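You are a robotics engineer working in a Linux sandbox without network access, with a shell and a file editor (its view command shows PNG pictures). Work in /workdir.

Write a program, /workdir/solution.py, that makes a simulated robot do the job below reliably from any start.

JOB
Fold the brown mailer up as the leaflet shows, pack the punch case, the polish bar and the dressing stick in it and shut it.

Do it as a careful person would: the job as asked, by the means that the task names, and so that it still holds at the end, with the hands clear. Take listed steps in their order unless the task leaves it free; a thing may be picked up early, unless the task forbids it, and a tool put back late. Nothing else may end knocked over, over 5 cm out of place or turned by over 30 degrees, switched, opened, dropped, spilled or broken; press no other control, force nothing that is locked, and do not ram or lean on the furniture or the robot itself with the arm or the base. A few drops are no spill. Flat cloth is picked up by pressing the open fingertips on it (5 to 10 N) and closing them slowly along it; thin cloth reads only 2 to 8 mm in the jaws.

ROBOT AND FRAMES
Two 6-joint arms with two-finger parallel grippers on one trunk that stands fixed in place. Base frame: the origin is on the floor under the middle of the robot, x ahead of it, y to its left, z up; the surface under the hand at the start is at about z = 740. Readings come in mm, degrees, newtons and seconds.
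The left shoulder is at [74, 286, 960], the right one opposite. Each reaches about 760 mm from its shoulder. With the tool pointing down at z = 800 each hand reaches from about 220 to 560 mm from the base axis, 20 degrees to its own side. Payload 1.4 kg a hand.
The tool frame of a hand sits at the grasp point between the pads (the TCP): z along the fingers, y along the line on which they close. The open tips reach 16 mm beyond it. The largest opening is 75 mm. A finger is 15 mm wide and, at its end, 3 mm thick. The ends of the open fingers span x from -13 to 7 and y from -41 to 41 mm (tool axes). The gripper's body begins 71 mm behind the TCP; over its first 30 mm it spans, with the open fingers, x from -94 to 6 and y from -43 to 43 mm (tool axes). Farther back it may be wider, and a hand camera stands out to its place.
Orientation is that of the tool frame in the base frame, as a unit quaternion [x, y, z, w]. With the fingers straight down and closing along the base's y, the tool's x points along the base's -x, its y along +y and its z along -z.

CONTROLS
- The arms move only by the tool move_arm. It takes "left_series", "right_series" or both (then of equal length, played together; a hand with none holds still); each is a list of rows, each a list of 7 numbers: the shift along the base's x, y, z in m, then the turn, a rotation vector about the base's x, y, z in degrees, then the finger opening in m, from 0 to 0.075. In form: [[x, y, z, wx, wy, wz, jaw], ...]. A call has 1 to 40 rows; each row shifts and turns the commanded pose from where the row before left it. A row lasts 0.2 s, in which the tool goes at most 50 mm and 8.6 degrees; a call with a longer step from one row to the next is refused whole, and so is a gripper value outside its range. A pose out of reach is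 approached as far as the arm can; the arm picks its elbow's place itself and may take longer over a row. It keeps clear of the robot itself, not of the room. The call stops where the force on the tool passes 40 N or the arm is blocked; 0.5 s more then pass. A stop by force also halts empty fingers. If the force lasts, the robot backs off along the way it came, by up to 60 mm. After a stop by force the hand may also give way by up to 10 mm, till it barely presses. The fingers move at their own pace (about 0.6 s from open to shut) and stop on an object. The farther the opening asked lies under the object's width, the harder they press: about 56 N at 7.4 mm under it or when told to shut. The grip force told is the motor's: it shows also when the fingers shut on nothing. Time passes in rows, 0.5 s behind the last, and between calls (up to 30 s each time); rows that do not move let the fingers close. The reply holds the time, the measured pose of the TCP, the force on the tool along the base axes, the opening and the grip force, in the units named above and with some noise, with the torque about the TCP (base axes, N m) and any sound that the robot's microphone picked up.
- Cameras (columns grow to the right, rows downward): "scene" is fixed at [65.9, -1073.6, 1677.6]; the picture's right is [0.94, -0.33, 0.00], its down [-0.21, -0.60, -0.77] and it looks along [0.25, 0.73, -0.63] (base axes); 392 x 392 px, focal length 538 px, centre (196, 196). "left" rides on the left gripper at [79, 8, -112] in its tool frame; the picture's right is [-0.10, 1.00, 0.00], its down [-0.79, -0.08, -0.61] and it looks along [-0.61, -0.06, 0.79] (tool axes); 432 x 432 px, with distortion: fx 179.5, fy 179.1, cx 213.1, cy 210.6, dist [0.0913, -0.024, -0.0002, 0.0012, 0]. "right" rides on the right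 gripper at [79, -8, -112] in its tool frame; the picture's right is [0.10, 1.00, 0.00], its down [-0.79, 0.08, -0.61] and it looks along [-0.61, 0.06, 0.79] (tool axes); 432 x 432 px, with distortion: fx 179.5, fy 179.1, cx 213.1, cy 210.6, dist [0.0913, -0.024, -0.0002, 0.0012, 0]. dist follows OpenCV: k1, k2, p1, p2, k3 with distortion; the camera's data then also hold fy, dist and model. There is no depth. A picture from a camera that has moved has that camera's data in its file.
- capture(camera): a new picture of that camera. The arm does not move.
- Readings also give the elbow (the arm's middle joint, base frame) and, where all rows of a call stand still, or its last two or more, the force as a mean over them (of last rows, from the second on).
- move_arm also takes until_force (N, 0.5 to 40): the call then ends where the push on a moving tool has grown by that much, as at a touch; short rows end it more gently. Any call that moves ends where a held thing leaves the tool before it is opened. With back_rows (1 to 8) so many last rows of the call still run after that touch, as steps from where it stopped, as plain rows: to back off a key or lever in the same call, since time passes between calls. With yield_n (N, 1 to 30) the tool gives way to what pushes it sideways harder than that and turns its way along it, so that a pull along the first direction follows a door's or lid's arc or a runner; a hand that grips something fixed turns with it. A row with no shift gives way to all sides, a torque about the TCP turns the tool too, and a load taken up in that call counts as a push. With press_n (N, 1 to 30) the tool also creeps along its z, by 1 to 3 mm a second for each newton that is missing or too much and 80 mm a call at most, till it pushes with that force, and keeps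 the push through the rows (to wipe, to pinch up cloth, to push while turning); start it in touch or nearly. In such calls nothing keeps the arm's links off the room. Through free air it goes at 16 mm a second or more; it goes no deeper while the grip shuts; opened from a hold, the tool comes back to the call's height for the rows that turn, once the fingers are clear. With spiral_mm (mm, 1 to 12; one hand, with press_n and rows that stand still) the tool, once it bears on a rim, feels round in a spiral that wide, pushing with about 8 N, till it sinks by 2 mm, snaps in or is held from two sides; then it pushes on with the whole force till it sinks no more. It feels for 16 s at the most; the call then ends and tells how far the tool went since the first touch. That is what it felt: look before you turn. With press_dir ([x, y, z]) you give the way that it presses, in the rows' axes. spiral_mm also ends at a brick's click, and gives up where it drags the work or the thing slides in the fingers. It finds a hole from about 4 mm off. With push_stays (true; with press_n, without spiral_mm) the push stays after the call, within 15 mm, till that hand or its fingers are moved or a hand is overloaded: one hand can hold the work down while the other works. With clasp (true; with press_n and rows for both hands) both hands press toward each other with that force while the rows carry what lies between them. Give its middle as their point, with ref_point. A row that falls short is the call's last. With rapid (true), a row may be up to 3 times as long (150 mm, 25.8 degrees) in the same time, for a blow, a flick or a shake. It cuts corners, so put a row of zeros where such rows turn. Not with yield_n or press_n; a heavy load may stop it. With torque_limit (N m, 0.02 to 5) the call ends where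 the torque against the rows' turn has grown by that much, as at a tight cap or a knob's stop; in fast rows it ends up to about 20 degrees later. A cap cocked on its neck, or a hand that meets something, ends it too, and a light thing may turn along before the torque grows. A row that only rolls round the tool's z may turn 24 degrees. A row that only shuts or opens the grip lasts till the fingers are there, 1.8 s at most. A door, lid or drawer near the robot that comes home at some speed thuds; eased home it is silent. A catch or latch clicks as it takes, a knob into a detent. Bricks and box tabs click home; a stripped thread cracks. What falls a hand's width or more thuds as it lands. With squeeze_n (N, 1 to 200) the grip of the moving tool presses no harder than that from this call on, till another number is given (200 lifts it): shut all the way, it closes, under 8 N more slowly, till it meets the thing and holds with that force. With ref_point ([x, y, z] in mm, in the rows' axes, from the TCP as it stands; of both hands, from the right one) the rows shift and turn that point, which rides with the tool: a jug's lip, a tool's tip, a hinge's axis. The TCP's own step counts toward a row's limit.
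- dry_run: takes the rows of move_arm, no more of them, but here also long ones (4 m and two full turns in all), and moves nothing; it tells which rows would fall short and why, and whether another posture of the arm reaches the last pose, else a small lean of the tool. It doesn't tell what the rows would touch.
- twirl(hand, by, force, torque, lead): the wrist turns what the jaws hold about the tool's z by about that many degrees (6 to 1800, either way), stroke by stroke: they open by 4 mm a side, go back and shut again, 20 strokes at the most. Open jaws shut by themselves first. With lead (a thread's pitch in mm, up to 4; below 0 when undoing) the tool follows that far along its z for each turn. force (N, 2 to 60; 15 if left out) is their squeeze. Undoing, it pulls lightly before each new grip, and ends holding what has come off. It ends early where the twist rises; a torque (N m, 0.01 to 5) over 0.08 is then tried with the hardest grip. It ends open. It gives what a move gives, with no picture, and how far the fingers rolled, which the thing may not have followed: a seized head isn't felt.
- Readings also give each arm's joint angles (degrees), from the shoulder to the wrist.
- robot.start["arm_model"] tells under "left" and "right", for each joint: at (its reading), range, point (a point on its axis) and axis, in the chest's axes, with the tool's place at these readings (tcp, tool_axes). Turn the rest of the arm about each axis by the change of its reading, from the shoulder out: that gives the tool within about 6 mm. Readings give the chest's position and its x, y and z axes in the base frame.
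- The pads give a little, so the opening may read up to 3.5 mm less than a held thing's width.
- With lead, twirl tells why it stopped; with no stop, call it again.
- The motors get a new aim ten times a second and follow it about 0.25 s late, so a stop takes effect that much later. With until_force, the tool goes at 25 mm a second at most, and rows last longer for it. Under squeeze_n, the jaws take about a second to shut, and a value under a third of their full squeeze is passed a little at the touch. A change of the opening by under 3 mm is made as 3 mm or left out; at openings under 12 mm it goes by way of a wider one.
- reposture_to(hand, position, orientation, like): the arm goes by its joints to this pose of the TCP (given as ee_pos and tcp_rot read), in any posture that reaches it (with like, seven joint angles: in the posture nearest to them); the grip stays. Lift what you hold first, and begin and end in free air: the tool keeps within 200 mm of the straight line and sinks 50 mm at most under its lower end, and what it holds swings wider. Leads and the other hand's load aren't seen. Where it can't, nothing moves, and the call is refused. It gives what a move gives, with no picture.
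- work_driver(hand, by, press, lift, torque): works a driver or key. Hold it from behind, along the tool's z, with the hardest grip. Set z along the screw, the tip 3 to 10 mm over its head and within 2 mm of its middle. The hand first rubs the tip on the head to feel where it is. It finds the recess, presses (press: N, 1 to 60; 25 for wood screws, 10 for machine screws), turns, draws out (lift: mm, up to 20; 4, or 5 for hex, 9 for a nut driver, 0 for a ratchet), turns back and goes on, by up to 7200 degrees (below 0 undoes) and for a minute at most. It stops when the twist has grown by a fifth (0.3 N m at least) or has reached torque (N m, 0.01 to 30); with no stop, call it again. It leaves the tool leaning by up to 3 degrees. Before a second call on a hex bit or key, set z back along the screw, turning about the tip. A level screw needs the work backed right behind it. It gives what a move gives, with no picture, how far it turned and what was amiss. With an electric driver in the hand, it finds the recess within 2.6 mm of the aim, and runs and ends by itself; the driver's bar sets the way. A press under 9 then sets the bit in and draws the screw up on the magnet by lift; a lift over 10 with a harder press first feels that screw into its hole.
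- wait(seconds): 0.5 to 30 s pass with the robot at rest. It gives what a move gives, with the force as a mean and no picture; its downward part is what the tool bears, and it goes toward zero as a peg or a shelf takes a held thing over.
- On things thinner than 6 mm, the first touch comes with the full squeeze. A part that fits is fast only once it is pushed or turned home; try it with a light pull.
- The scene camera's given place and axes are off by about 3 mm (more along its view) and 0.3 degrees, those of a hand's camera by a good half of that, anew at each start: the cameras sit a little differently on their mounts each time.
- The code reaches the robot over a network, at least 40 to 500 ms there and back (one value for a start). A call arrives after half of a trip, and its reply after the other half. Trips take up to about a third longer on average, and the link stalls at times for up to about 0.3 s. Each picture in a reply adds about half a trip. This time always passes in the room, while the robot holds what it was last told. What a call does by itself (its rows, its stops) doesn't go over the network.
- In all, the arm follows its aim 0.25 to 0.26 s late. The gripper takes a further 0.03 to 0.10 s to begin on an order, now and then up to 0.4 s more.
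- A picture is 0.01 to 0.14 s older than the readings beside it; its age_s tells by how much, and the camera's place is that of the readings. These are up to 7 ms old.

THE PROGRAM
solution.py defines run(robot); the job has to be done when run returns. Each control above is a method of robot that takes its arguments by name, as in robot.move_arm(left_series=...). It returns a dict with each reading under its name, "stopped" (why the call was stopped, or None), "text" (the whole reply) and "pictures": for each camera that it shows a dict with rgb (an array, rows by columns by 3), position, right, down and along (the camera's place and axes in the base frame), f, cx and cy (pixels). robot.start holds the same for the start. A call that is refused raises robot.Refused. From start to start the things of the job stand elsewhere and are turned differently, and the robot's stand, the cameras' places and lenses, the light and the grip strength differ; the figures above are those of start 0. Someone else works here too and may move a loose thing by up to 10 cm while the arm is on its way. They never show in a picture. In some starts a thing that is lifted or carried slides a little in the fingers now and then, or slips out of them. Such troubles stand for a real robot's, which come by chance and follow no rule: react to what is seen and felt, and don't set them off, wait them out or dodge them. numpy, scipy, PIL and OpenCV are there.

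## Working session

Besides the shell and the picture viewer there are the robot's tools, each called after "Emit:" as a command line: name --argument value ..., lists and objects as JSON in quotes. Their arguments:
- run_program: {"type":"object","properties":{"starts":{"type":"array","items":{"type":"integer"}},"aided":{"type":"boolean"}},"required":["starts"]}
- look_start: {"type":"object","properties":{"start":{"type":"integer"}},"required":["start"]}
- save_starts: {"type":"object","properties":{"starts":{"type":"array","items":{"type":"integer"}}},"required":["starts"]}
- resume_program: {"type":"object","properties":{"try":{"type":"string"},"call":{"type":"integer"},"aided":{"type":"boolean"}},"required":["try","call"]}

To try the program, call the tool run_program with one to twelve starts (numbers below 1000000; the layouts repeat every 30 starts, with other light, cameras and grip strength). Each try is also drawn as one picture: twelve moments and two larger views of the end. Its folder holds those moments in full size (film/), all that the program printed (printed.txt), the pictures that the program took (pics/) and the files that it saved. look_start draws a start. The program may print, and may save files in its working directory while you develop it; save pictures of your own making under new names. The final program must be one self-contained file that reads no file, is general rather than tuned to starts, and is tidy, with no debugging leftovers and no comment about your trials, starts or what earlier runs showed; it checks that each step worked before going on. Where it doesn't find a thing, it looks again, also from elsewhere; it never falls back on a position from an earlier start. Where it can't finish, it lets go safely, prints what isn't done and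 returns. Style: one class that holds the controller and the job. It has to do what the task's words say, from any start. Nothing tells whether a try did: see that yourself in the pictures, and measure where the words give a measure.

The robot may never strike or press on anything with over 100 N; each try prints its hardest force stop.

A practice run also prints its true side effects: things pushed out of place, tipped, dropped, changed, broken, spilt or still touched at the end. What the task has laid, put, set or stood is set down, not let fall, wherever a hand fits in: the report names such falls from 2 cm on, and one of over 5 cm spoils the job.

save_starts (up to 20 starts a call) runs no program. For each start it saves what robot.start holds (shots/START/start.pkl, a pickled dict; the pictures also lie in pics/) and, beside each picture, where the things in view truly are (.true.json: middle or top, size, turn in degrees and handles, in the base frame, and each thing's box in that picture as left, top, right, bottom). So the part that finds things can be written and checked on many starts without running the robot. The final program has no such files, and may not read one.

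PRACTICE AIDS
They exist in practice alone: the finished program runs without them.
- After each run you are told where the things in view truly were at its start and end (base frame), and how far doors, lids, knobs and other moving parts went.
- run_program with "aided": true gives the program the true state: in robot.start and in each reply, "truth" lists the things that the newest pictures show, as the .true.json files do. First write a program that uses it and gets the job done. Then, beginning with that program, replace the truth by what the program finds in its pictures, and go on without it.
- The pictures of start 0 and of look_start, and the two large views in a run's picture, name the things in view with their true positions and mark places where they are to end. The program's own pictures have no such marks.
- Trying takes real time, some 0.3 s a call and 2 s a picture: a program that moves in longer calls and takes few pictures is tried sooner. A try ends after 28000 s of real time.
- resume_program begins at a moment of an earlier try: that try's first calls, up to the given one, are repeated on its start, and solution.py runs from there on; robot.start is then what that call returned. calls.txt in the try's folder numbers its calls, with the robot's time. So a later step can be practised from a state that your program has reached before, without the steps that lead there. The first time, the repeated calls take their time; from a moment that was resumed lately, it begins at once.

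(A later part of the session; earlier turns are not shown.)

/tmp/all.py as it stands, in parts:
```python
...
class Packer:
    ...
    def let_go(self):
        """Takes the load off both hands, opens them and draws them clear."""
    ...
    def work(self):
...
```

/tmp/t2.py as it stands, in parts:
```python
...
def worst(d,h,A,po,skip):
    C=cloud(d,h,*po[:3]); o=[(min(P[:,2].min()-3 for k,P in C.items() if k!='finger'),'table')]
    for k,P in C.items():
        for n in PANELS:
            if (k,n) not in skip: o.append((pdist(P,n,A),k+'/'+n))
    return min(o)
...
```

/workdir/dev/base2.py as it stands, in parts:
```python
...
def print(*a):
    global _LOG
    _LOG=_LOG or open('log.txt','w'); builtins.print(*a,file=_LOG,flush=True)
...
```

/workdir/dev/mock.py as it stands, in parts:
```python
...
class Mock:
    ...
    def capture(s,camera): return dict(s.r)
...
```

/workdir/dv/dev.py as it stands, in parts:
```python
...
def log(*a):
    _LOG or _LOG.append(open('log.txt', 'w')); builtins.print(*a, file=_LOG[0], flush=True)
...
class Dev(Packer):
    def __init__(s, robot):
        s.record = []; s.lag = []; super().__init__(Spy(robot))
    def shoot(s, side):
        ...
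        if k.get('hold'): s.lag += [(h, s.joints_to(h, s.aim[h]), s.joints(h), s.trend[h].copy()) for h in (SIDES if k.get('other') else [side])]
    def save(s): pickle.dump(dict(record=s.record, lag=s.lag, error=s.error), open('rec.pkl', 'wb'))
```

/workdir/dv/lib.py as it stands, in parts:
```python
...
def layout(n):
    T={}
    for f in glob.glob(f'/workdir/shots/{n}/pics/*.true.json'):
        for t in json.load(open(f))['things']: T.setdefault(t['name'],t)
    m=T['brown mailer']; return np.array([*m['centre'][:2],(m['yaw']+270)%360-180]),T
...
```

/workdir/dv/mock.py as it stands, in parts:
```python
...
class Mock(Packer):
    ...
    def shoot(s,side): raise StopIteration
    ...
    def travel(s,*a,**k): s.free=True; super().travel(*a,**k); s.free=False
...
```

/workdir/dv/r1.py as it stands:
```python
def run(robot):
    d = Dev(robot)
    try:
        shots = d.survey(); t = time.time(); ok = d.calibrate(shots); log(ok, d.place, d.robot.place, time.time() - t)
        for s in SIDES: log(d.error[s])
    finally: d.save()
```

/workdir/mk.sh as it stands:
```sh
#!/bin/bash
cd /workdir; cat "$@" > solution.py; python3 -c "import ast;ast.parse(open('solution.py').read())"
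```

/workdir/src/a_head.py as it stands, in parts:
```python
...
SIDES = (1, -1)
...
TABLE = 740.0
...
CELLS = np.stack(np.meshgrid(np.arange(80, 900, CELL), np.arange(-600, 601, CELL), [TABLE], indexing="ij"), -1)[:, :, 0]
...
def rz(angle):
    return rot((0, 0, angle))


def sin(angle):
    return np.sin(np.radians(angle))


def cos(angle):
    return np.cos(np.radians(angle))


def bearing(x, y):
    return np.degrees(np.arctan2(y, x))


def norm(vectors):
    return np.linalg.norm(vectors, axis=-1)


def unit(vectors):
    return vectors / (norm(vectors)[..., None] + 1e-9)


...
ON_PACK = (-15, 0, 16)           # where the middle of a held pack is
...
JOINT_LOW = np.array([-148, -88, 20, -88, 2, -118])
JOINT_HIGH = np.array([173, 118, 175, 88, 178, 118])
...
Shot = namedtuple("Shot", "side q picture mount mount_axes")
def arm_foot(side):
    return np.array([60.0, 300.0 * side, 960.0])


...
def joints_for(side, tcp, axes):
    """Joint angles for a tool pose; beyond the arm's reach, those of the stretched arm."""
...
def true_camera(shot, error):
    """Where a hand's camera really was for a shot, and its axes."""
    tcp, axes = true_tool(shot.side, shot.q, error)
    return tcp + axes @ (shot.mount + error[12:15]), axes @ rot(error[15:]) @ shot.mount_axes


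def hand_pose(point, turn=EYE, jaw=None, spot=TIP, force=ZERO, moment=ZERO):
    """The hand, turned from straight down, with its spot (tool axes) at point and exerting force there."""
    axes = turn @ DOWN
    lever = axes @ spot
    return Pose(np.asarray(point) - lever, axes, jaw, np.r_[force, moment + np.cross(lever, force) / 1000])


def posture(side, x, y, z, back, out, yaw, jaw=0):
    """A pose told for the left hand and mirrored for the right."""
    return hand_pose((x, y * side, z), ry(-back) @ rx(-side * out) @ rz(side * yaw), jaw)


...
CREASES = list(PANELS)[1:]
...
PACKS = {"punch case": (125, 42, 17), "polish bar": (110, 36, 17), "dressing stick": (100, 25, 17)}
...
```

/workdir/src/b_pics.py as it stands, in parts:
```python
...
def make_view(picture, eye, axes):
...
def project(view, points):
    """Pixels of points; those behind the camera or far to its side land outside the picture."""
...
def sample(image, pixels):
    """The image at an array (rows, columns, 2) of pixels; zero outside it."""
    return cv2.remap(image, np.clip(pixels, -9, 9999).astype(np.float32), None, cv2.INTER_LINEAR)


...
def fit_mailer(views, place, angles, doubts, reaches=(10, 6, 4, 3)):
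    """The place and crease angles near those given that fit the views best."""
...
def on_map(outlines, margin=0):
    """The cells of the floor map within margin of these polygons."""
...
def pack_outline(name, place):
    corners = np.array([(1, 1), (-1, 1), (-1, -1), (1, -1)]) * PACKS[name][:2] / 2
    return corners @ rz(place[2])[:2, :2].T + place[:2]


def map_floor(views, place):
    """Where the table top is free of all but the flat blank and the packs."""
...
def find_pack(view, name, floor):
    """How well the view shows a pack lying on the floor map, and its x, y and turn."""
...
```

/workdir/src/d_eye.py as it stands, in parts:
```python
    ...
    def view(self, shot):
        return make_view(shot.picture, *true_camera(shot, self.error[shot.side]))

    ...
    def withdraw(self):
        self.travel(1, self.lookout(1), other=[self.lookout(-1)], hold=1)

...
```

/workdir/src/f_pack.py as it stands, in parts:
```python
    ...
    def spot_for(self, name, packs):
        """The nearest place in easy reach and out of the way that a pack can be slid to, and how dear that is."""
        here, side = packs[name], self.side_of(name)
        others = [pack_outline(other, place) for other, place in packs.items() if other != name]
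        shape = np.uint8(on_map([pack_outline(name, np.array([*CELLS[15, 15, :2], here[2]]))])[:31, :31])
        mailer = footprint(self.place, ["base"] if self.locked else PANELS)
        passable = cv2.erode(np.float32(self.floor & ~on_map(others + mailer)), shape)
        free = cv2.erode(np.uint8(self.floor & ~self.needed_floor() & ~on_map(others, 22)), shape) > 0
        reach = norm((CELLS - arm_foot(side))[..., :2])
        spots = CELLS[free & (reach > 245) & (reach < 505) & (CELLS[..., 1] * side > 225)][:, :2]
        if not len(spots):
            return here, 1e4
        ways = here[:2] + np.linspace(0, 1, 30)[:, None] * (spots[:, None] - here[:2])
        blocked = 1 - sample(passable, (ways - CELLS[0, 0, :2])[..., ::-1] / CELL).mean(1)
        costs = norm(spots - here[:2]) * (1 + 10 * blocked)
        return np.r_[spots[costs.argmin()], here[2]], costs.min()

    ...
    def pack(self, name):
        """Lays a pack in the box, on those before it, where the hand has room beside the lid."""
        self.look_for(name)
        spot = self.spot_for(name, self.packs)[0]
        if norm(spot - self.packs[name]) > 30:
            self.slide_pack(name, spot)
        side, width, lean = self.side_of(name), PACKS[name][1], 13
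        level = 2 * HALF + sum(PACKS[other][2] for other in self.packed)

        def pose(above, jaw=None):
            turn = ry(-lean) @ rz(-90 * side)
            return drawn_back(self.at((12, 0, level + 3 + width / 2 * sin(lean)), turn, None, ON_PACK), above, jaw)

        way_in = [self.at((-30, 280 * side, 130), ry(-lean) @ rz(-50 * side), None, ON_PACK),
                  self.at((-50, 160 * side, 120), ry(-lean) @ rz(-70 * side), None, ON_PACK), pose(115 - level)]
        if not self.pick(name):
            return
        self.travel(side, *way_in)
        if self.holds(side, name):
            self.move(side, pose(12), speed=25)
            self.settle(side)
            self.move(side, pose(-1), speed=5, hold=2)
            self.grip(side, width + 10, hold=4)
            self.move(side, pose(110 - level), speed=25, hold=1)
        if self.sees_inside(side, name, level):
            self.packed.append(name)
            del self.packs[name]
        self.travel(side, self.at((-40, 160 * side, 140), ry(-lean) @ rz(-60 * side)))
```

```bash
cd /workdir && python3 - <<'EOF'
s=open('dv/dev.py').read()
s=s.replace("    def save(s):",'''    EXTRA = [(360, 230, 930, 10, 22, -75), (290, 130, 900, 25, 15, -20)]
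    def calibrate(s, shots):
        ok = super().calibrate(shots); s.gauge = (s.place.copy(), s.robot.place.copy()); log('cal', ok, s.place, s.robot.place); return ok
    def mapped(s, p):
        a, b = s.gauge; d = a[2] - b[2]; return np.r_[rz(d)[:2, :2] @ (p[:2] - b[:2]) + a[:2], p[2] + d]
    def next_step(s):
        st = super().next_step(); log(f'== {s.robot.n} t={s.robot.t:.0f}', st and st[0]); return st
    def look_for(s, name):
        super().look_for(name); t = s.robot.packs.get(name); log('   pack', name[:5], s.packs[name], 'true', t)
    def scene(s):
        p = s.robot.capture(camera='scene')['pictures']['scene']
        s.scenes.append(dict(n=s.robot.n, meta={k: v for k, v in p.items() if k != 'rgb'}, png=cv2.imencode('.png', p['rgb'])[1]))
    def look(s):
        first = len(s.record); shots = [s.shoot(side) for side in SIDES]; s.scene()
        for spec in s.EXTRA:
            s.travel(1, posture(1, *spec), other=[posture(-1, *spec)], hold=2); shots += [s.shoot(side) for side in SIDES]
        if s.EXTRA: s.withdraw()
        truth = s.mapped(s.robot.place); was = s.place; s.angles = dict(s.robot.angles)
        s.place, fitted = fit_mailer([s.view(x) for x in shots], truth, s.angles, dict.fromkeys(CREASES, 2), (5, 3, 3))
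        log('   look', s.place, 'off truth', s.place - truth, 'moved', s.place - was)
        s.looks.append(dict(first=first, count=len(shots), place=s.place, truth=truth, locked=list(s.locked), packed=list(s.packed))); s.save()
    def save(s):''')
s=s.replace("s.record = []; s.lag = [];","s.record = []; s.lag = []; s.scenes = []; s.looks = []; s.gauge = None;")
s=s.replace("error=s.error), open(","error=s.error, scenes=s.scenes, looks=s.looks, gauge=s.gauge, floor=s.floor, stations=s.stations, lead=s.lead), open(")
open('dv/dev.py','w').write(s)
open('dv/r2.py','w').write('''def run(robot):
    d = Dev(robot)
    try: d.scene(); d.work(); log('DONE', dict(d.tries))
    except Exception: log(traceback.format_exc()[-900:]); d.let_go()
    finally: d.save()
''')
EOF
(python3 dv/mock.py 20 1 125 > v/m1.txt 2>&1 &) ; python3 dv/mock.py 7 -1 285 > v/m2.txt 2>&1; sleep 3; cat v/m1.txt v/m2.txt; python3 - <<'EOF'
exec(open('/workdir/dv/lib.py').read())
for n in range(30):
    p,T=layout(n); print(n,p.astype(int),[tuple(int(v) for v in T[k]['centre'][:2]) for k in PACKS], [int(t['centre'][0]) for k,t in T.items() if 'leaflet' in k],end=' | ' if n%2==0 else '\n')
EOF
```

```text
raise_front:940 hands=5
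raise_front:941 hands=5
slide_to:901 l rack/l.wing=1
roll_side:1071/press_tabs:1093 r rack/r.top=5 l rack/l.top=5
roll_side:1071/press_tabs:1096 r rack/r.outer=4 r rack/r.top=2 r rack/r.inner=3 l rack/l.outer=4 l rack/l.top=2 l rack/l.inner=3
roll_side:1071/press_tabs:1099 r rack/r.outer=4 r rack/r.top=2 r rack/r.inner=3 l rack/l.outer=4 l rack/l.top=2 l rack/l.inner=3
roll_side:1071/press_tabs:1100 r rack/r.outer=4 r rack/r.top=2 r rack/r.inner=3 l rack/l.outer=4 l rack/l.top=2 l rack/l.inner=3
hold_bottom:850/hold_down:844 r rack/r.inner=6
crease_side:1077/pinch:873 l arm/l.wing=3
roll_side:1056/crease_side:1078 l arm/l.wing=3
roll_side:1056/crease_side:1079 l arm/l.wing=5
roll_side:1065 r rack/r.inner=6
pack:1305/pick:1278 r joint=-5
pack:1305/pick:1280 r joint=1
pack:1305/pick:1281 r joint=4
pack:1305/pick:1284 r joint=-1
fold_wing:1140 l rack/l.wing=2 r rack/r.wing=2
shut_lid:1195 r rack/tuck=0
{'slide the punch case': 1, 'slide the polish bar': 1, 'slide the blank to where I crease the front wall': 1, 'crease the front wall': 1, 'raise the front wall': 1, 'slide the blank to where I raise the back wall': 1, 'raise the back wall': 1, 'slide the blank to where I fold the left ears in': 1, 'fold the left ears in': 1, 'fold the right ears in': 1, 'roll the right wall in': 1, 'roll the left wall in': 1, 'pack the punch case': 1, 'pack the polish bar': 1, 'pack the dressing stick': 1, 'bend the left wing': 1, 'bend the right wing': 1, 'bend the tuck flap': 1, 'shut the lid': 1} 251 1973
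raise_front:940 hands=5
raise_front:941 hands=5
raise_back:979 l joint=5
raise_back:980 l joint=5
roll_side:1071/press_tabs:1093 r rack/r.top=5 l rack/l.top=5
roll_side:1071/press_tabs:1096 r rack/r.outer=4 r rack/r.top=2 r rack/r.inner=3 l rack/l.outer=4 l rack/l.top=2 l rack/l.inner=3
roll_side:1071/press_tabs:1099 r rack/r.outer=4 r rack/r.top=2 r rack/r.inner=3 l rack/l.outer=4 l rack/l.top=2 l rack/l.inner=3
roll_side:1071/press_tabs:1100 r rack/r.outer=4 r rack/r.top=2 r rack/r.inner=3 l rack/l.outer=4 l rack/l.top=2 l rack/l.inner=3
hold_bottom:850/hold_down:844 r rack/r.inner=6
crease_side:1077/pinch:873 l arm/l.wing=3
roll_side:1056/crease_side:1078 l arm/l.wing=3
roll_side:1056/crease_side:1079 l arm/l.wing=5
roll_side:1065 r rack/r.inner=6
pack:1305/pick:1277 r joint=-17
pack:1305/pick:1278 r joint=-17
pack:1305/pick:1280 r joint=-17
pack:1305/pick:1281 r joint=-17
pack:1305/pick:1284 r joint=-17
pack:1307 r joint=-9
fold_wing:1140 l rack/l.wing=2 r rack/r.wing=2
shut_lid:1195 r rack/tuck=0
{'slide the polish bar': 1, 'slide the punch case': 1, 'slide the dressing stick': 1, 'slide the blank to where I crease the front wall': 1, 'crease the front wall': 1, 'raise the front wall': 1, 'slide the blank to where I raise the back wall': 1, 'raise the back wall': 1, 'slide the blank to where I fold the left ears in': 1, 'fold the left ears in': 1, 'fold the right ears in': 1, 'roll the right wall in': 1, 'roll the left wall in': 1, 'pack the punch case': 1, 'pack the polish bar': 1, 'pack the dressing stick': 1, 'bend the left wing': 1, 'bend the right wing': 1, 'bend the tuck flap': 1, 'shut the lid': 1} 257 2042
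0 [332  -8  21] [(407, 297), (504, -263), (567, -447)] [] | 1 [345 160 -12] [(586, 430), (291, -225), (383, -233)] []
2 [352 -17 -26] [(459, 291), (301, -379), (567, -321)] [] | 3 [311 -48  21] [(560, 315), (402, -346), (614, -324)] []
4 [308 -28 -21] [(444, 386), (355, -327), (588, -296)] [] | 5 [363 -21  -8] [(575, 272), (536, -316), (380, -357)] []
6 [295 -35  -8] [(487, 224), (475, -287), (346, -411)] [] | 7 [411 -13  28] [(592, 372), (364, -326), (617, -187)] []
8 [284  53  14] [(452, 375), (436, -319), (493, -217)] [] | 9 [335  39  18] [(531, 349), (551, -201), (329, -304)] []
10 [312 -49  11] [(455, 396), (376, -361), (474, -239)] [] | 11 [298  42 -21] [(414, 377), (336, -337), (482, -302)] []
12 [291  63  -4] [(478, 337), (231, -309), (413, -183)] [] | 13 [325  58  27] [(437, 341), (485, -182), (390, -254)] []
14 [306  80 -14] [(398, 389), (517, -153), (453, -345)] [] | 15 [276  70  -1] [(366, 441), (592, -110), (388, -251)] []
16 [328 -41   1] [(639, 319), (652, -299), (476, -246)] [] | 17 [416   8   7] [(541, 405), (422, -309), (629, -231)] []
18 [293  83 -14] [(486, 291), (556, -172), (358, -248)] [] | 19 [307  64 -16] [(495, 399), (509, -232), (550, -365)] []
20 [ 243 -102    4] [(418, 185), (504, -272), (561, -359)] [] | 21 [263 -93  17] [(405, 252), (245, -363), (537, -259)] []
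22 [303 -13 -31] [(572, 206), (372, -398), (599, -302)] [] | 23 [328  20  14] [(575, 348), (562, -131), (358, -294)] []
24 [322   2   4] [(534, 263), (317, -302), (496, -345)] [] | 25 [303 -76  15] [(492, 243), (370, -390), (581, -337)] []
26 [368  44  27] [(513, 342), (341, -277), (335, -358)] [] | 27 [372  45   1] [(620, 321), (560, -230), (361, -315)] []
28 [327 -48  -8] [(501, 198), (474, -317), (374, -473)] [] | 29 [402  20 -11] [(317, 350), (510, -376), (513, -213)] []
```

```bash
cd /workdir && cat > v/t11.py <<'EOF'
exec(open('/workdir/dv/lib.py').read())
side=-1
for r in (245,300,400,450,505):
  for b in (-30,0,30):
    x,y=60+r*cos(b),-300+r*sin(b); row=[]
    for yaw in range(0,180,15):
        turn = rz((yaw + 45 * side + 90) % 180 - 90 - 45 * side); out = np.array([x, y, 960]) - arm_foot(side); worst=(99,0)
        for height in (3,25,80,110):
            nearer = unit(out) * np.interp(norm(out), (400, 505), (0, 0.8)) * max(0, height - 25)
            p=hand_pose(np.array([x, y, TABLE + height]) - nearer, turn, None, ON_PACK); q=joints_for(side,p.tcp,p.axes)
            m=np.minimum(q-JOINT_LOW,JOINT_HIGH-q); worst=min(worst,(m.min(),m.argmin()+1))
        row.append(f'{worst[0]:4.0f}q{worst[1]}')
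    print(r,b,*row)
EOF
python3 v/t11.py
```

```text
245 -30   39q4   39q3   38q3   36q3   34q3   20q6    4q6  -12q6  -28q6   39q4   39q4   39q4
245 0   39q4   39q4   39q4   39q3   38q3   36q3   34q3   20q6    4q6   39q3   39q4   39q4
245 30   39q4   39q4   39q4   39q4   39q4   39q3   38q3   36q3   34q3   36q3   38q3   39q3
300 -30   37q4   37q4   37q4   38q4   34q6   18q6    3q6  -13q6  -29q6   37q4   36q4   37q4
300 0   36q4   37q4   37q4   37q4   37q4   38q4   34q6   18q6    3q6   37q4   37q4   37q4
300 30   37q4   37q4   36q4   37q4   37q4   37q4   37q4   38q4   34q6   38q4   37q4   37q4
400 -30   26q4   27q4   28q4   29q4   30q4   17q6    2q6  -14q6  -30q6   26q4   26q4   26q4
400 0   26q4   26q4   26q4   27q4   28q4   29q4   30q4   17q6    2q6   27q4   26q4   26q4
400 30   26q4   26q4   26q4   26q4   26q4   27q4   28q4   29q4   30q4   29q4   28q4   27q4
450 -30   23q4   24q4   25q4   26q4   27q4   17q6    1q6  -14q6  -30q6   23q4   23q4   23q4
450 0   23q4   23q4   23q4   24q4   25q4   26q4   27q4   17q6    1q6   24q4   23q4   23q4
450 30   23q4   23q4   23q4   23q4   23q4   24q4   25q4   26q4   27q4   26q4   25q4   24q4
505 -30    4q3   12q3   18q4   21q4   23q4   16q6    1q6  -15q6  -30q6   -6q3   -6q3   -6q3
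505 0   -6q3   -6q3    4q3   12q3   18q4   21q4   23q4   16q6    1q6   12q3    4q3   -6q3
505 30    4q3   -6q3   -6q3   -6q3    4q3   12q3   18q4   21q4   23q4   21q4   18q4   12q3
```

```bash
cd /workdir && python3 - <<'EOF'
s=open('src/f_pack.py').read()
s=s.replace('''        turn = rz((yaw + 45 * side + 90) % 180 - 90 - 45 * side)
        out = np.array([x, y, 960]) - arm_foot(side)
''','''        out = np.array([x, y, 960]) - arm_foot(side)
        along = bearing(*out[:2]) - 12 * side
        turn = rz((yaw - along + 90) % 180 - 90 + along)
''')
s=s.replace("(reach < 505)","(reach < 480)").replace("(400, 505), (0, 0.8)","(400, 495), (0, 0.8)").replace("norm(spot - self.packs[name]) > 30","norm(spot - self.packs[name]) > 16")
open('src/f_pack.py','w').write(s)
EOF
./mk.sh src/*.py dv/dev.py dv/r2.py
```

```text
(no output)
```

Emit:
run_program --starts '[27,20,7,2]' --aided true

```text
start 27: the program ran to its end; ended at 120 s after 61 calls; force stops 0; side effects: none; picture: runs/073_start27/film.png
truly, at the start (base frame, mm): brown mailer middle [372.0, 45.0, 741.0], turned -89.0 degrees; punch case middle [620.0, 321.0, 748.0], turned 93.0 degrees; brown mailer inside top [376.0, 45.0, 743.0], turned -89.0 degrees; polish bar middle [560.0, -230.0, 748.0], turned 149.0 degrees; dressing stick middle [361.0, -315.0, 748.0], turned -6.0 degrees; brown mailer right inner wall middle [376.0, -169.0, 741.0], turned to 0.0 degrees (shut 90.0, open 0.0); brown mailer right wall top middle [375.0, -130.0, 741.0], turned to 0.0 degrees (shut 90.0, open 0.0); brown mailer right outer wall middle [375.0, -90.0, 741.0], turned to -0.0 degrees (shut 90.0, open 0.0); brown mailer left front ear middle [276.0, 165.0, 741.0], turned to -0.0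 degrees (shut 90.0, open 0.0); brown mailer left outer wall middle [370.0, 180.0, 741.0], turned to -0.0 degrees (shut 90.0, open 0.0); brown mailer right back ear middle [469.0, -75.0, 741.0], turned to 0.0 degrees (shut 90.0, open 0.0); brown mailer front wall middle [277.0, 43.0, 741.0], turned to -0.0 degrees (shut 90.0, open 0.0); brown mailer right front ear middle [280.0, -78.0, 741.0], turned to -0.0 degrees (shut 90.0, open 0.0); brown mailer left wall top middle [370.0, 220.0, 741.0], turned to 0.0 degrees (shut 90.0, open 0.0); brown mailer left inner wall middle [369.0, 259.0, 741.0], turned to 0.0 degrees (shut 90.0, open 0.0); brown mailer left back ear middle [465.0, 168.0, 741.0], turned to 0.0 degrees (shut 90.0, open 0.0)
truly, at the end (base frame, mm): brown mailer middle [372.0, 45.0, 741.0], turned -89.0 degrees; punch case middle [620.0, 321.0, 748.0], turned 93.0 degrees; brown mailer inside top [376.0, 45.0, 743.0], turned -89.0 degrees; polish bar middle [560.0, -230.0, 748.0], turned 149.0 degrees; dressing stick middle [361.0, -315.0, 748.0], turned -6.0 degrees; brown mailer right inner wall middle [376.0, -169.0, 741.0], turned to 0.0 degrees (shut 90.0, open 0.0); brown mailer right wall top middle [375.0, -130.0, 741.0], turned to 0.0 degrees (shut 90.0, open 0.0); brown mailer right outer wall middle [375.0, -90.0, 741.0], turned to -0.0 degrees (shut 90.0, open 0.0); brown mailer right front ear middle [280.0, -78.0, 741.0], turned to -0.0 degrees (shut 90.0, open 0.0); brown mailer left inner wall middle [369.0, 259.0, 741.0], turned to 0.0 degrees (shut 90.0, open 0.0); brown mailer right back ear middle [469.0, -75.0, 741.0], turned to 0.0 degrees (shut 90.0, open 0.0); brown mailer left wall top middle [370.0, 220.0, 741.0], turned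 to 0.0 degrees (shut 90.0, open 0.0); brown mailer left outer wall middle [370.0, 180.0, 741.0], turned to -0.0 degrees (shut 90.0, open 0.0); brown mailer left front ear middle [276.0, 165.0, 741.0], turned to -0.0 degrees (shut 90.0, open 0.0); brown mailer right lid wing middle [564.0, -66.0, 741.0], turned to 0.0 degrees (shut 90.0, open 0.0); brown mailer left back ear middle [465.0, 168.0, 741.0], turned to 0.0 degrees (shut 90.0, open 0.0)
truly, parts that move: brown mailer right inner wall turns from 90 (shut) to 0 (open) degrees: 0 at the start, 0 to 0 on the way, 0 at the end; brown mailer right wall top turns from 90 (shut) to 0 (open) degrees: 0 at the start, 0 to 0 on the way, 0 at the end; brown mailer right outer wall turns from 90 (shut) to 0 (open) degrees: -0 at the start, -0 to -0 on the way, -0 at the end; brown mailer left front ear turns from 90 (shut) to 0 (open) degrees: -0 at the start, -0 to -0 on the way, -0 at the end; brown mailer left outer wall turns from 90 (shut) to 0 (open) degrees: -0 at the start, -0 to -0 on the way, -0 at the end; brown mailer right back ear turns from 90 (shut) to 0 (open) degrees: 0 at the start, 0 to 0 on the way, 0 at the end; brown mailer front wall turns from 90 (shut) to 0 (open) degrees: -0 at the start, -0 to -0 on the way, -0 at the end; brown mailer right front ear turns from 90 (shut) to 0 (open) degrees: -0 at the start, -0 to -0 on the way, -0 at the end

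start 20: the program ran to its end; ended at 766 s after 495 calls; force stops 1, the hardest at 40 N; side effects: none; picture: runs/073_start20/film.png
truly, at the start (base frame, mm): brown mailer middle [243.0, -102.0, 741.0], turned -86.0 degrees; punch case middle [418.0, 185.0, 748.0], turned -93.0 degrees; brown mailer inside top [247.0, -102.0, 743.0], turned -86.0 degrees; polish bar middle [504.0, -272.0, 748.0], turned -170.0 degrees; dressing stick middle [561.0, -359.0, 748.0], turned -176.0 degrees; brown mailer left outer wall middle [235.0, 33.0, 741.0], turned to -0.0 degrees (shut 90.0, open 0.0); brown mailer left back ear middle [330.0, 25.0, 741.0], turned to 0.0 degrees (shut 90.0, open 0.0); brown mailer left wall top middle [232.0, 72.0, 741.0], turned to 0.0 degrees (shut 90.0, open 0.0); brown mailer left inner wall middle [230.0, 111.0, 741.0], turned to 0.0 degrees (shut 90.0, open 0.0); brown mailer back wall middle [339.0, -96.0, 741.0], turned to -0.0 degrees (shut 90.0, open 0.0); brown mailer left front ear middle [142.0, 13.0, 741.0], turned to -0.0 degrees (shut 90.0, open 0.0); brown mailer left lid wing middle [425.0, 24.0, 741.0], turned to 0.0 degrees (shut 90.0, open 0.0); brown mailer front wall middle [148.0, -108.0, 741.0], turned to -0.0 degrees (shut 90.0, open 0.0); brown mailer right wall top middle [254.0, -277.0, 741.0], turned to 0.0 degrees (shut 90.0, open 0.0); brown mailer right inner wall middle [257.0, -316.0, 741.0], turned to 0.0 degrees (shut 90.0, open 0.0); brown mailer lid middle [432.0, -90.0, 741.0], turned to -0.0 degrees (shut 90.0, open 0.0)
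truly, at the end (base frame, mm): brown mailer middle [312.0, -55.0, 742.0], turned -70.0 degrees; punch case middle [525.0, 255.0, 748.0], turned -81.0 degrees; brown mailer inside top [316.0, -53.0, 743.0], turned -70.0 degrees; polish bar middle [373.0, -368.0, 748.0], turned 178.0 degrees; dressing stick middle [534.0, -356.0, 748.0], turned -176.0 degrees; brown mailer right wall top middle [370.0, -219.0, 742.0], turned to -0.5 degrees (shut 90.0, open 0.0); brown mailer right outer wall middle [357.0, -182.0, 742.0], turned to 0.0 degrees (shut 90.0, open 0.0); brown mailer right inner wall middle [384.0, -256.0, 742.0], turned to 0.5 degrees (shut 90.0, open 0.0); brown mailer right front ear middle [264.0, -200.0, 746.0], turned to 0.1 degrees (shut 90.0, open 0.0); brown mailer left back ear middle [360.0, 91.0, 742.0], turned to 0.0 degrees (shut 90.0, open 0.0); brown mailer right back ear middle [441.0, -137.0, 742.0], turned to 0.0 degrees (shut 90.0, open 0.0); brown mailer left lid wing middle [452.0, 117.0, 742.0], turned to 0.0 degrees (shut 90.0, open 0.0); brown mailer left inner wall middle [240.0, 147.0, 742.0], turned to 0.1 degrees (shut 90.0, open 0.0); brown mailer left wall top middle [253.0, 110.0, 742.0], turned to -0.1 degrees (shut 90.0, open 0.0); brown mailer front wall middle [222.0, -86.0, 747.0], turned to 8.2 degrees (shut 90.0, open 0.0); brown mailer left outer wall middle [267.0, 73.0, 742.0], turned to 0.0 degrees (shut 90.0, open 0.0)
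truly, parts that move: brown mailer left outer wall turns from 90 (shut) to 0 (open) degrees: -0 at the start, -0 to 0.2 on the way, 0 at the end; brown mailer left back ear turns from 90 (shut) to 0 (open) degrees: 0 at the start, 0 to 0 on the way, 0 at the end; brown mailer left wall top turns from 90 (shut) to 0 (open) degrees: 0 at the start, -0.1 to 0 on the way, -0.1 at the end; brown mailer left inner wall turns from 90 (shut) to 0 (open) degrees: 0 at the start, 0 to 0.1 on the way, 0.1 at the end; brown mailer back wall turns from 90 (shut) to 0 (open) degrees: -0 at the start, -1.5 to -0 on the way, -0.3 at the end; brown mailer left front ear turns from 90 (shut) to 0 (open) degrees: -0 at the start, -0 to -0 on the way, 0 at the end; brown mailer left lid wing turns from 90 (shut) to 0 (open) degrees: 0 at the start, 0 to 0 on the way, 0 at the end; brown mailer front wall turns from 90 (shut) to 0 (open) degrees: -0 at the start, -0 to 33.3 on the way, 8.2 at the end
While I slide the punch case: the punch case is not to be seen
While I slide the blank to where I raise the front wall: the arm was stopped: stopped in row 3 (right hand): the force on the tool passed its limit at 40 N (the readings are from after the stop); the commanded pose is now the measured one

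start 7: the program ran to its end; ended at 1121 s after 597 calls; force stops 1, the hardest at 40 N; side effects: none; picture: runs/073_start7/film.png
truly, at the start (base frame, mm): brown mailer middle [411.0, -13.0, 741.0], turned -62.0 degrees; punch case middle [592.0, 372.0, 748.0], turned -73.0 degrees; brown mailer inside top [414.0, -12.0, 743.0], turned -62.0 degrees; polish bar middle [364.0, -326.0, 748.0], turned 78.0 degrees; dressing stick middle [617.0, -187.0, 748.0], turned -50.0 degrees; brown mailer left outer wall middle [348.0, 106.0, 741.0], turned to -0.0 degrees (shut 90.0, open 0.0); brown mailer left wall top middle [329.0, 141.0, 741.0], turned to 0.0 degrees (shut 90.0, open 0.0); brown mailer left inner wall middle [311.0, 176.0, 741.0], turned to 0.0 degrees (shut 90.0, open 0.0); brown mailer left front ear middle [271.0, 50.0, 741.0], turned to -0.0 degrees (shut 90.0, open 0.0); brown mailer left back ear middle [437.0, 138.0, 741.0], turned to 0.0 degrees (shut 90.0, open 0.0); brown mailer right front ear middle [384.0, -165.0, 741.0], turned to -0.0 degrees (shut 90.0, open 0.0); brown mailer front wall middle [327.0, -58.0, 741.0], turned to -0.0 degrees (shut 90.0, open 0.0); brown mailer back wall middle [495.0, 31.0, 741.0], turned to -0.0 degrees (shut 90.0, open 0.0); brown mailer left lid wing middle [525.0, 176.0, 741.0], turned to 0.0 degrees (shut 90.0, open 0.0); brown mailer right wall top middle [493.0, -168.0, 741.0], turned to 0.0 degrees (shut 90.0, open 0.0); brown mailer right outer wall middle [474.0, -133.0, 741.0], turned to -0.0 degrees (shut 90.0, open 0.0)
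truly, at the end (base frame, mm): brown mailer middle [377.0, -41.0, 741.0], turned -85.0 degrees; punch case middle [534.0, 344.0, 748.0], turned -75.0 degrees; brown mailer inside top [381.0, -40.0, 743.0], turned -85.0 degrees; polish bar middle [369.0, -401.0, 748.0], turned 75.0 degrees; dressing stick middle [535.0, -371.0, 748.0], turned -51.0 degrees; brown mailer right front ear middle [339.0, -137.0, 783.0], turned to 95.3 degrees (shut 90.0, open 0.0); brown mailer left lid wing middle [495.0, 84.0, 852.0], turned to -7.2 degrees (shut 90.0, open 0.0); brown mailer right lid wing middle [512.0, -144.0, 854.0], turned to -0.0 degrees (shut 90.0, open 0.0); brown mailer right wall top middle [392.0, -215.0, 742.0], turned to -0.1 degrees (shut 90.0, open 0.0); brown mailer left inner wall middle [358.0, 172.0, 742.0], turned to 0.1 degrees (shut 90.0, open 0.0); brown mailer right outer wall middle [389.0, -175.0, 742.0], turned to 0.0 degrees (shut 90.0, open 0.0); brown mailer left back ear middle [422.0, 66.0, 785.0], turned to 74.4 degrees (shut 90.0, open 0.0); brown mailer right inner wall middle [396.0, -254.0, 742.0], turned to 0.1 degrees (shut 90.0, open 0.0); brown mailer left wall top middle [362.0, 133.0, 742.0], turned to -0.1 degrees (shut 90.0, open 0.0); brown mailer right back ear middle [467.0, -154.0, 770.0], turned to -7.9 degrees (shut 90.0, open 0.0); brown mailer left front ear middle [323.0, 50.0, 784.0], turned to 89.9 degrees (shut 90.0, open 0.0)
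truly, parts that move: brown mailer left outer wall turns from 90 (shut) to 0 (open) degrees: -0 at the start, -0.2 to 0.6 on the way, 0 at the end; brown mailer left wall top turns from 90 (shut) to 0 (open) degrees: 0 at the start, -0.1 to 0 on the way, -0.1 at the end; brown mailer left inner wall turns from 90 (shut) to 0 (open) degrees: 0 at the start, 0 to 0.2 on the way, 0.1 at the end; brown mailer left front ear turns from 90 (shut) to 0 (open) degrees: -0 at the start, -17.1 to 164.5 on the way, 89.9 at the end; brown mailer left back ear turns from 90 (shut) to 0 (open) degrees: 0 at the start, -35.6 to 137.8 on the way, 74.4 at the end; brown mailer right front ear turns from 90 (shut) to 0 (open) degrees: -0 at the start, -17.1 to 172 on the way, 95.3 at the end; brown mailer front wall turns from 90 (shut) to 0 (open) degrees: -0 at the start, -0 to 145 on the way, 70.3 at the end; brown mailer back wall turns from 90 (shut) to 0 (open) degrees: -0 at the start, -1 to 148.6 on the way, 58.1 at the end
While I slide the dressing stick: the arm was stopped: stopped in row 4 (right hand): the force on the tool passed its limit at 40 N (the readings are from after the stop); the commanded pose is now the measured one

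start 2: the program ran to its end; ended at 648 s after 401 calls; force stops 0; side effects: none; picture: runs/073_start2/film.png
truly, at the start (base frame, mm): brown mailer middle [352.0, -17.0, 741.0], turned -116.0 degrees; punch case middle [459.0, 291.0, 748.0], turned 7.0 degrees; brown mailer inside top [356.0, -19.0, 743.0], turned -116.0 degrees; polish bar middle [301.0, -379.0, 748.0], turned 70.0 degrees; dressing stick middle [567.0, -321.0, 748.0], turned -73.0 degrees; brown mailer front wall middle [266.0, 24.0, 741.0], turned to -0.0 degrees (shut 90.0, open 0.0); brown mailer right back ear middle [384.0, -167.0, 741.0], turned to 0.0 degrees (shut 90.0, open 0.0); brown mailer right wall top middle [276.0, -175.0, 741.0], turned to 0.0 degrees (shut 90.0, open 0.0); brown mailer right outer wall middle [293.0, -139.0, 741.0], turned to -0.0 degrees (shut 90.0, open 0.0); brown mailer right inner wall middle [259.0, -210.0, 741.0], turned to 0.0 degrees (shut 90.0, open 0.0); brown mailer left front ear middle [320.0, 133.0, 741.0], turned to -0.0 degrees (shut 90.0, open 0.0); brown mailer right lid wing middle [473.0, -202.0, 741.0], turned to 0.0 degrees (shut 90.0, open 0.0); brown mailer right front ear middle [214.0, -86.0, 741.0], turned to -0.0 degrees (shut 90.0, open 0.0); brown mailer left outer wall middle [410.0, 105.0, 741.0], turned to -0.0 degrees (shut 90.0, open 0.0); brown mailer back wall middle [438.0, -58.0, 741.0], turned to -0.0 degrees (shut 90.0, open 0.0); brown mailer left wall top middle [428.0, 141.0, 741.0], turned to 0.0 degrees (shut 90.0, open 0.0)
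truly, at the end (base frame, mm): brown mailer middle [374.0, 49.0, 742.0], turned -111.0 degrees; punch case middle [302.0, 358.0, 748.0], turned 20.0 degrees; brown mailer inside top [378.0, 47.0, 743.0], turned -111.0 degrees; polish bar middle [301.0, -379.0, 748.0], turned 70.0 degrees; dressing stick middle [535.0, -323.0, 748.0], turned -73.0 degrees; brown mailer left front ear middle [329.0, 196.0, 745.0], turned to 0.0 degrees (shut 90.0, open 0.0); brown mailer left outer wall middle [422.0, 175.0, 742.0], turned to 0.0 degrees (shut 90.0, open 0.0); brown mailer left wall top middle [436.0, 212.0, 742.0], turned to -0.1 degrees (shut 90.0, open 0.0); brown mailer right inner wall middle [298.0, -151.0, 742.0], turned to 0.1 degrees (shut 90.0, open 0.0); brown mailer left inner wall middle [450.0, 249.0, 742.0], turned to 0.1 degrees (shut 90.0, open 0.0); brown mailer right wall top middle [312.0, -115.0, 742.0], turned to -0.1 degrees (shut 90.0, open 0.0); brown mailer right back ear middle [419.0, -98.0, 742.0], turned to 0.0 degrees (shut 90.0, open 0.0); brown mailer right outer wall middle [326.0, -77.0, 742.0], turned to 0.0 degrees (shut 90.0, open 0.0); brown mailer front wall middle [285.0, 83.0, 746.0], turned to 6.4 degrees (shut 90.0, open 0.0); brown mailer right lid wing middle [510.0, -125.0, 742.0], turned to 0.0 degrees (shut 90.0, open 0.0); brown mailer left back ear middle [505.0, 129.0, 742.0], turned to 0.0 degrees (shut 90.0, open 0.0)
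truly, parts that move: brown mailer front wall turns from 90 (shut) to 0 (open) degrees: -0 at the start, -0 to 36 on the way, 6.4 at the end; brown mailer right back ear turns from 90 (shut) to 0 (open) degrees: 0 at the start, 0 to 0 on the way, 0 at the end; brown mailer right wall top turns from 90 (shut) to 0 (open) degrees: 0 at the start, -0.1 to 0 on the way, -0.1 at the end; brown mailer right outer wall turns from 90 (shut) to 0 (open) degrees: -0 at the start, -0 to 0.2 on the way, 0 at the end; brown mailer right inner wall turns from 90 (shut) to 0 (open) degrees: 0 at the start, 0 to 0.1 on the way, 0.1 at the end; brown mailer left front ear turns from 90 (shut) to 0 (open) degrees: -0 at the start, -0 to -0 on the way, 0 at the end; brown mailer right lid wing turns from 90 (shut) to 0 (open) degrees: 0 at the start, 0 to 0 on the way, 0 at the end; brown mailer right front ear turns from 90 (shut) to 0 (open) degrees: -0 at the start, -0 to -0 on the way, 0 at the end
```

```bash
cd /workdir; cat > lc.sh <<'EOF'
#!/bin/bash
# lc.sh RUN [first_call last_call]: compact log
cd /workdir; f=$(ls -d runs/${1}*/ | tail -1); python3 - "$f" "${2:-0}" "${3:-99999}" "${4:-1}" <<'PY'
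import sys,re
f,a,b,det=sys.argv[1],int(sys.argv[2]),int(sys.argv[3]),int(sys.argv[4]); n=0; out=[]
for l in open(f+'log.txt'):
    m=re.match(r'\s*(>|==|!!) (\d+)',l)
    if m: n=int(m[2])
    if not a<=n<=b: continue
    l=re.sub(r'\s+',' ',l.strip()).replace('[ ','[')
    if l.startswith('>'):
        if det: out.append(l[2:]+'|')
    elif l.startswith('=='): out.append('\n'+l+': ')
    else: out.append(l[:150]+'|')
print(''.join(out))
PY
EOF
./lc.sh 073_start27; ./lc.sh 073_start2/ 2>/dev/null || ./lc.sh 073_start2
```

```text
0 m=[372 45 1]|cal True [372.9 42.4 0.5] [372. 45. 1.]|Traceback (most recent call last):|File "solution.py", line 1475, in run|try: d.scene(); d.work(); log('DONE', dict(d.tries))|~~~~~~^^|File "solution.py", line 1391, in work|self.get_ready()|~~~~~~~~~~~~~~^^|File "solution.py", line 1330, in get_ready|self.look_for(name)|~~~~~~~~~~~~~^^^^^^|File "solution.py", line 1459, in look_for|super().look_for(name); t = s.robot.packs.get(name); log(' pack', name[:5], s.packs[name], 'true', t)|~~~~~~~~~~~~~~~~^^^^^^|File "solution.py", line 796, in look_for|raise RuntimeError(f"the {name} is not to be seen")|RuntimeError: the punch case is not to be seen||!! 61 ['left hand out of reach, approached as far as the arm can: row 3 (row 3: joint 4 at its end (1 is at the should']|
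0 m=[372 45 1]|cal True [372.9 42.4 0.5] [372. 45. 1.]|Traceback (most recent call last):|File "solution.py", line 1475, in run|try: d.scene(); d.work(); log('DONE', dict(d.tries))|~~~~~~^^|File "solution.py", line 1391, in work|self.get_ready()|~~~~~~~~~~~~~~^^|File "solution.py", line 1330, in get_ready|self.look_for(name)|~~~~~~~~~~~~~^^^^^^|File "solution.py", line 1459, in look_for|super().look_for(name); t = s.robot.packs.get(name); log(' pack', name[:5], s.packs[name], 'true', t)|~~~~~~~~~~~~~~~~^^^^^^|File "solution.py", line 796, in look_for|raise RuntimeError(f"the {name} is not to be seen")|RuntimeError: the punch case is not to be seen||!! 61 ['left hand out of reach, approached as far as the arm can: row 3 (row 3: joint 4 at its end (1 is at the should']|
```

```bash
cd /workdir && sed -i 's#ls -d runs/${1}\*/#ls -d runs/${1}/#' lc.sh && ./lc.sh 073_start2; cat runs/073_start27/calls.txt | tail -22 | cut -c1-160; python3 mont.py 073_start27 '*' last=9 k=5 s=0.7
```

```text
0 m=[352 -17 -26]|cal True [352.9 -24.5 -26.2] [352. -17. -26.]|pack punch [462. 281.6 5.3] true [459. 291. 748. 7. 0.]|pack polis [298.2 -385.9 68.7] true [301. -379. 748. 70. 0.]|pack dress [564.5 -328.2 101.3] true [567. -321. 748. -73. 0.]|
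== 47 t=82 slide the punch case: pack punch [540.5 363.7 15.4] true [537. 376. 748. 16. 0.]|look [353.1 -24.2 -26.2] off truth [0.1 0.2 0. ] moved [0.1 0.2 0. ]|
== 65 t=109 slide the punch case: pack punch [307.5 348.1 18.6] true [302. 358. 748. 20. 0.]|look [352.9 -24.2 -26.2] off truth [-0. 0.3 0. ] moved [-0.2 0. -0. ]|
== 83 t=136 slide the dressing stick: pack dress [532.2 -332.6 106.7] true [535. -323. 748. -73. 0.]|look [353.1 -24.3 -26.2] off truth [0.1 0.2 0. ] moved [0.2 -0.1 0. ]|
== 101 t=161 slide the blank to where I crease the front wall: 105 m=[375 37 -22]|look [376. 29.3 -22.5] off truth [-0.1 -0.2 -0.3] moved [-1. -10.7 -0.5]|
== 116 t=186 crease the front wall: 124 front=9|125 front=32|126 front=8|look [375.6 29.3 -22.5] off truth [0.5 -0.1 -0.3] moved [-0.4 0.1 0.1]|
== 138 t=223 raise the front wall: 141 front=2 m=[360 48 -19]|154 front=6|look [361.1 40.3 -19.4] off truth [-0.1 -0.2 -0.2] moved [-14.5 10.9 3. ]|
== 171 t=276 crease the front wall: 180 front=13|181 front=36|182 front=12|look [359.1 40.9 -19.5] off truth [1. -0.6 -0.2] moved [-2. 0.6 -0. ]|
== 194 t=314 slide the blank to where I raise the front wall: 198 m=[375 48 -21]|look [376.7 39.9 -21.3] off truth [0.5 -0.5 -0. ] moved [-0.3 -0.1 0.7]|
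== 209 t=338 raise the front wall: 212 front=5 m=[362 57 -18]|219 front=2|221 front=4|224 front=8|look [363.5 49.5 -18.6] off truth [0.3 -0. -0.4] moved [-13.2 9.6 2.6]|
== 242 t=391 slide the blank to where I raise the front wall: 246 m=[373 50 -20]|look [374.5 41.7 -21. ] off truth [0.4 -0.7 -0.8] moved [-2.5 1.7 1. ]|
== 257 t=415 raise the front wall: 260 front=3 m=[360 59 -17]|267 front=-0|273 front=6|look [361.5 51.5 -17.9] off truth [0.3 -0. -0.7] moved [-13. 9.7 3.1]|
== 290 t=468 slide the blank to where I raise the front wall: 294 m=[374 49 -21]|look [375.8 40.6 -21.2] off truth [0.6 -0.9 0. ] moved [-1.2 0.6 0.8]|
== 305 t=492 raise the front wall: 308 front=1 m=[362 58 -18]|321 front=6|look [363.3 49.9 -18.2] off truth [0.1 -0.6 0. ] moved [-12.5 9.3 3. ]|
== 338 t=546 slide the blank to where I raise the front wall: 342 m=[374 48 -21]|look [375.7 40.6 -21.2] off truth [0.5 0.1 0. ] moved [-1.3 0.6 0.8]|
== 353 t=570 raise the front wall: 356 front=1 m=[362 57 -18]|369 front=6|look [363.5 49.2 -18.7] off truth [0.3 -0.3 -0.5] moved [-12.1 8.7 2.5]|
== 386 t=624 slide the blank to where I raise the front wall: 390 m=[374 49 -21]|look [375.6 40.9 -21.3] off truth [0.4 -0.5 -0.1] moved [-1.4 0.9 0.7]|
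== 401 t=648 raise the front wall: Traceback (most recent call last):|File "solution.py", line 1475, in run|try: d.scene(); d.work(); log('DONE', dict(d.tries))|~~~~~~^^|File "solution.py", line 1396, in work|raise RuntimeError(f"I cannot {what}")|RuntimeError: I cannot raise the front wall||
40 60.2 s capture
41 63.5 s move_arm
42 84.9 s move_arm
43 85.3 s capture
44 90.1 s move_arm
45 90.4 s capture
46 92.8 s move_arm
47 93.2 s capture
48 97.2 s move_arm
49 97.6 s capture
50 100.6 s move_arm
51 100.9 s capture
52 105.7 s move_arm
53 106.0 s capture
54 108.5 s move_arm
55 108.8 s capture
56 112.8 s move_arm
57 113.1 s capture
58 115.9 s move_arm
59 116.2 s capture
60 118.2 s move_arm
61 119.7 s move_arm
runs/073_start27 (604, 1510, 3)
```

View /workdir/v/a.png

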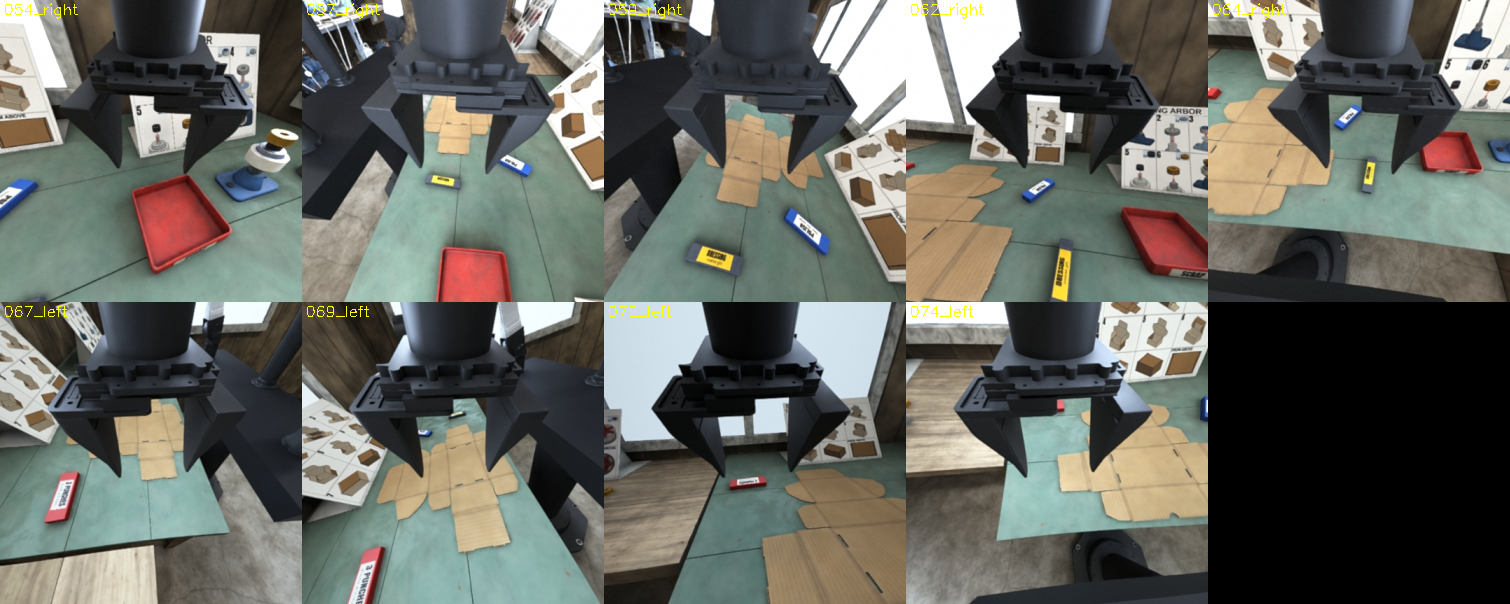

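```bash
cd /workdir && cat >> dv/lib.py <<'EOF'
def load(run):
    R=pickle.load(open(glob.glob(f'/workdir/runs/{run}/rec.pkl')[0],'rb'))
    for r in R['record']: r['picture']=dict(r['meta'],rgb=cv2.imdecode(r['png'],1)); r['shot']=Shot(r['side'],r['q'],r['picture'],*r['mount'])
    return R
def view_of(r,R): return make_view(r['picture'],*true_camera(r['shot'],R['error'][r['side']]))
def mapped(R,p):
    a,b=R['gauge']; d=a[2]-b[2]; return np.r_[rz(d)[:2,:2]@(p[:2]-b[:2])+a[:2],p[2]+d]
EOF
cat > v/t12.py <<'EOF'
exec(open('/workdir/dv/lib.py').read())
ims=[]
for run in sys.argv[1:]:
    R=load(run); V=[view_of(r,R) for r in R['record'][:26]]; place=R['gauge'][0]
    floor=map_floor(V,place); bare=sum(sample(v.table,project(v,CELLS))>0.6 for v in V)
    im=np.dstack([floor*120,np.minimum(bare,6)*40,floor*0]).astype(np.uint8)
    for k,p in R['record'][25]['truth'][2].items(): im[on_map([pack_outline(k,mapped(R,p[[0,1,3]]))])]+=np.uint8([0,0,200])
    ims.append(cv2.resize(im[::-1,::-1],None,fx=2,fy=2,interpolation=0))
    for k in PACKS:
        f=sorted((find_pack(v,k,floor) for v in V),reverse=True)[:4]; print(run,k[:5],*[f'{s:.2f}{np.array(p).astype(int)}' for s,p in f],R['record'][25]['truth'][2][k][:2])
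while len(ims)%2: ims.append(0*ims[0])
cv2.imwrite('v/a.png',np.vstack([np.hstack(ims[i:i+2]) for i in range(0,len(ims),2)]))
EOF
python3 v/t12.py 073_start27 073_start20 073_start7 073_start2
```

```text
073_start27 punch 0.62[ 442 -475    2] 0.54[619 245  65] 0.51[ 398 -385   99] 0.51[ 441 -478    4] [620. 321.]
073_start27 polis 1.00[ 557 -234  148] 0.89[ 558 -236  148] 0.83[ 557 -234  148] 0.80[ 558 -235  149] [ 560. -230.]
073_start27 dress 0.90[ 357 -315  174] 0.88[ 359 -317  172] 0.83[ 358 -316  174] 0.77[ 357 -317  174] [ 361. -315.]
073_start20 punch 0.79[412 184  88] 0.77[415 186  88] 0.74[415 185  87] 0.71[414 186  88] [418. 185.]
073_start20 polis 0.97[ 500 -270   11] 0.93[ 501 -271   11] 0.88[ 501 -272   10] 0.87[ 500 -272   10] [ 504. -272.]
073_start20 dress 0.95[ 557 -356    4] 0.95[ 556 -356    2] 0.90[ 558 -356    4] 0.65[ 559 -367  176] [ 561. -359.]
073_start7 punch 0.93[578 386 110] 0.64[577 383 108] 0.62[ 503 -408    4] 0.55[582 379 103] [592. 372.]
073_start7 polis 1.00[ 368 -315   79] 1.00[ 369 -317   79] 0.94[ 368 -316   79] 0.77[ 373 -252   85] [ 364. -326.]
073_start7 dress 0.82[ 609 -160  134] 0.80[ 624 -188  130] 0.76[ 614 -165  132] 0.74[ 617 -173  130] [ 617. -187.]
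073_start2 punch 1.00[463 283   7] 0.88[460 285   6] 0.83[463 280   6] 0.67[459 279   4] [459. 291.]
073_start2 polis 1.00[ 299 -384   68] 1.00[ 298 -386   68] 0.47[ 308 -267   96] 0.38[ 316 -332   78] [ 301. -379.]
073_start2 dress 0.89[ 565 -329  103] 0.88[ 564 -330  103] 0.87[ 562 -328  106] 0.77[ 568 -333  106] [ 567. -321.]
```

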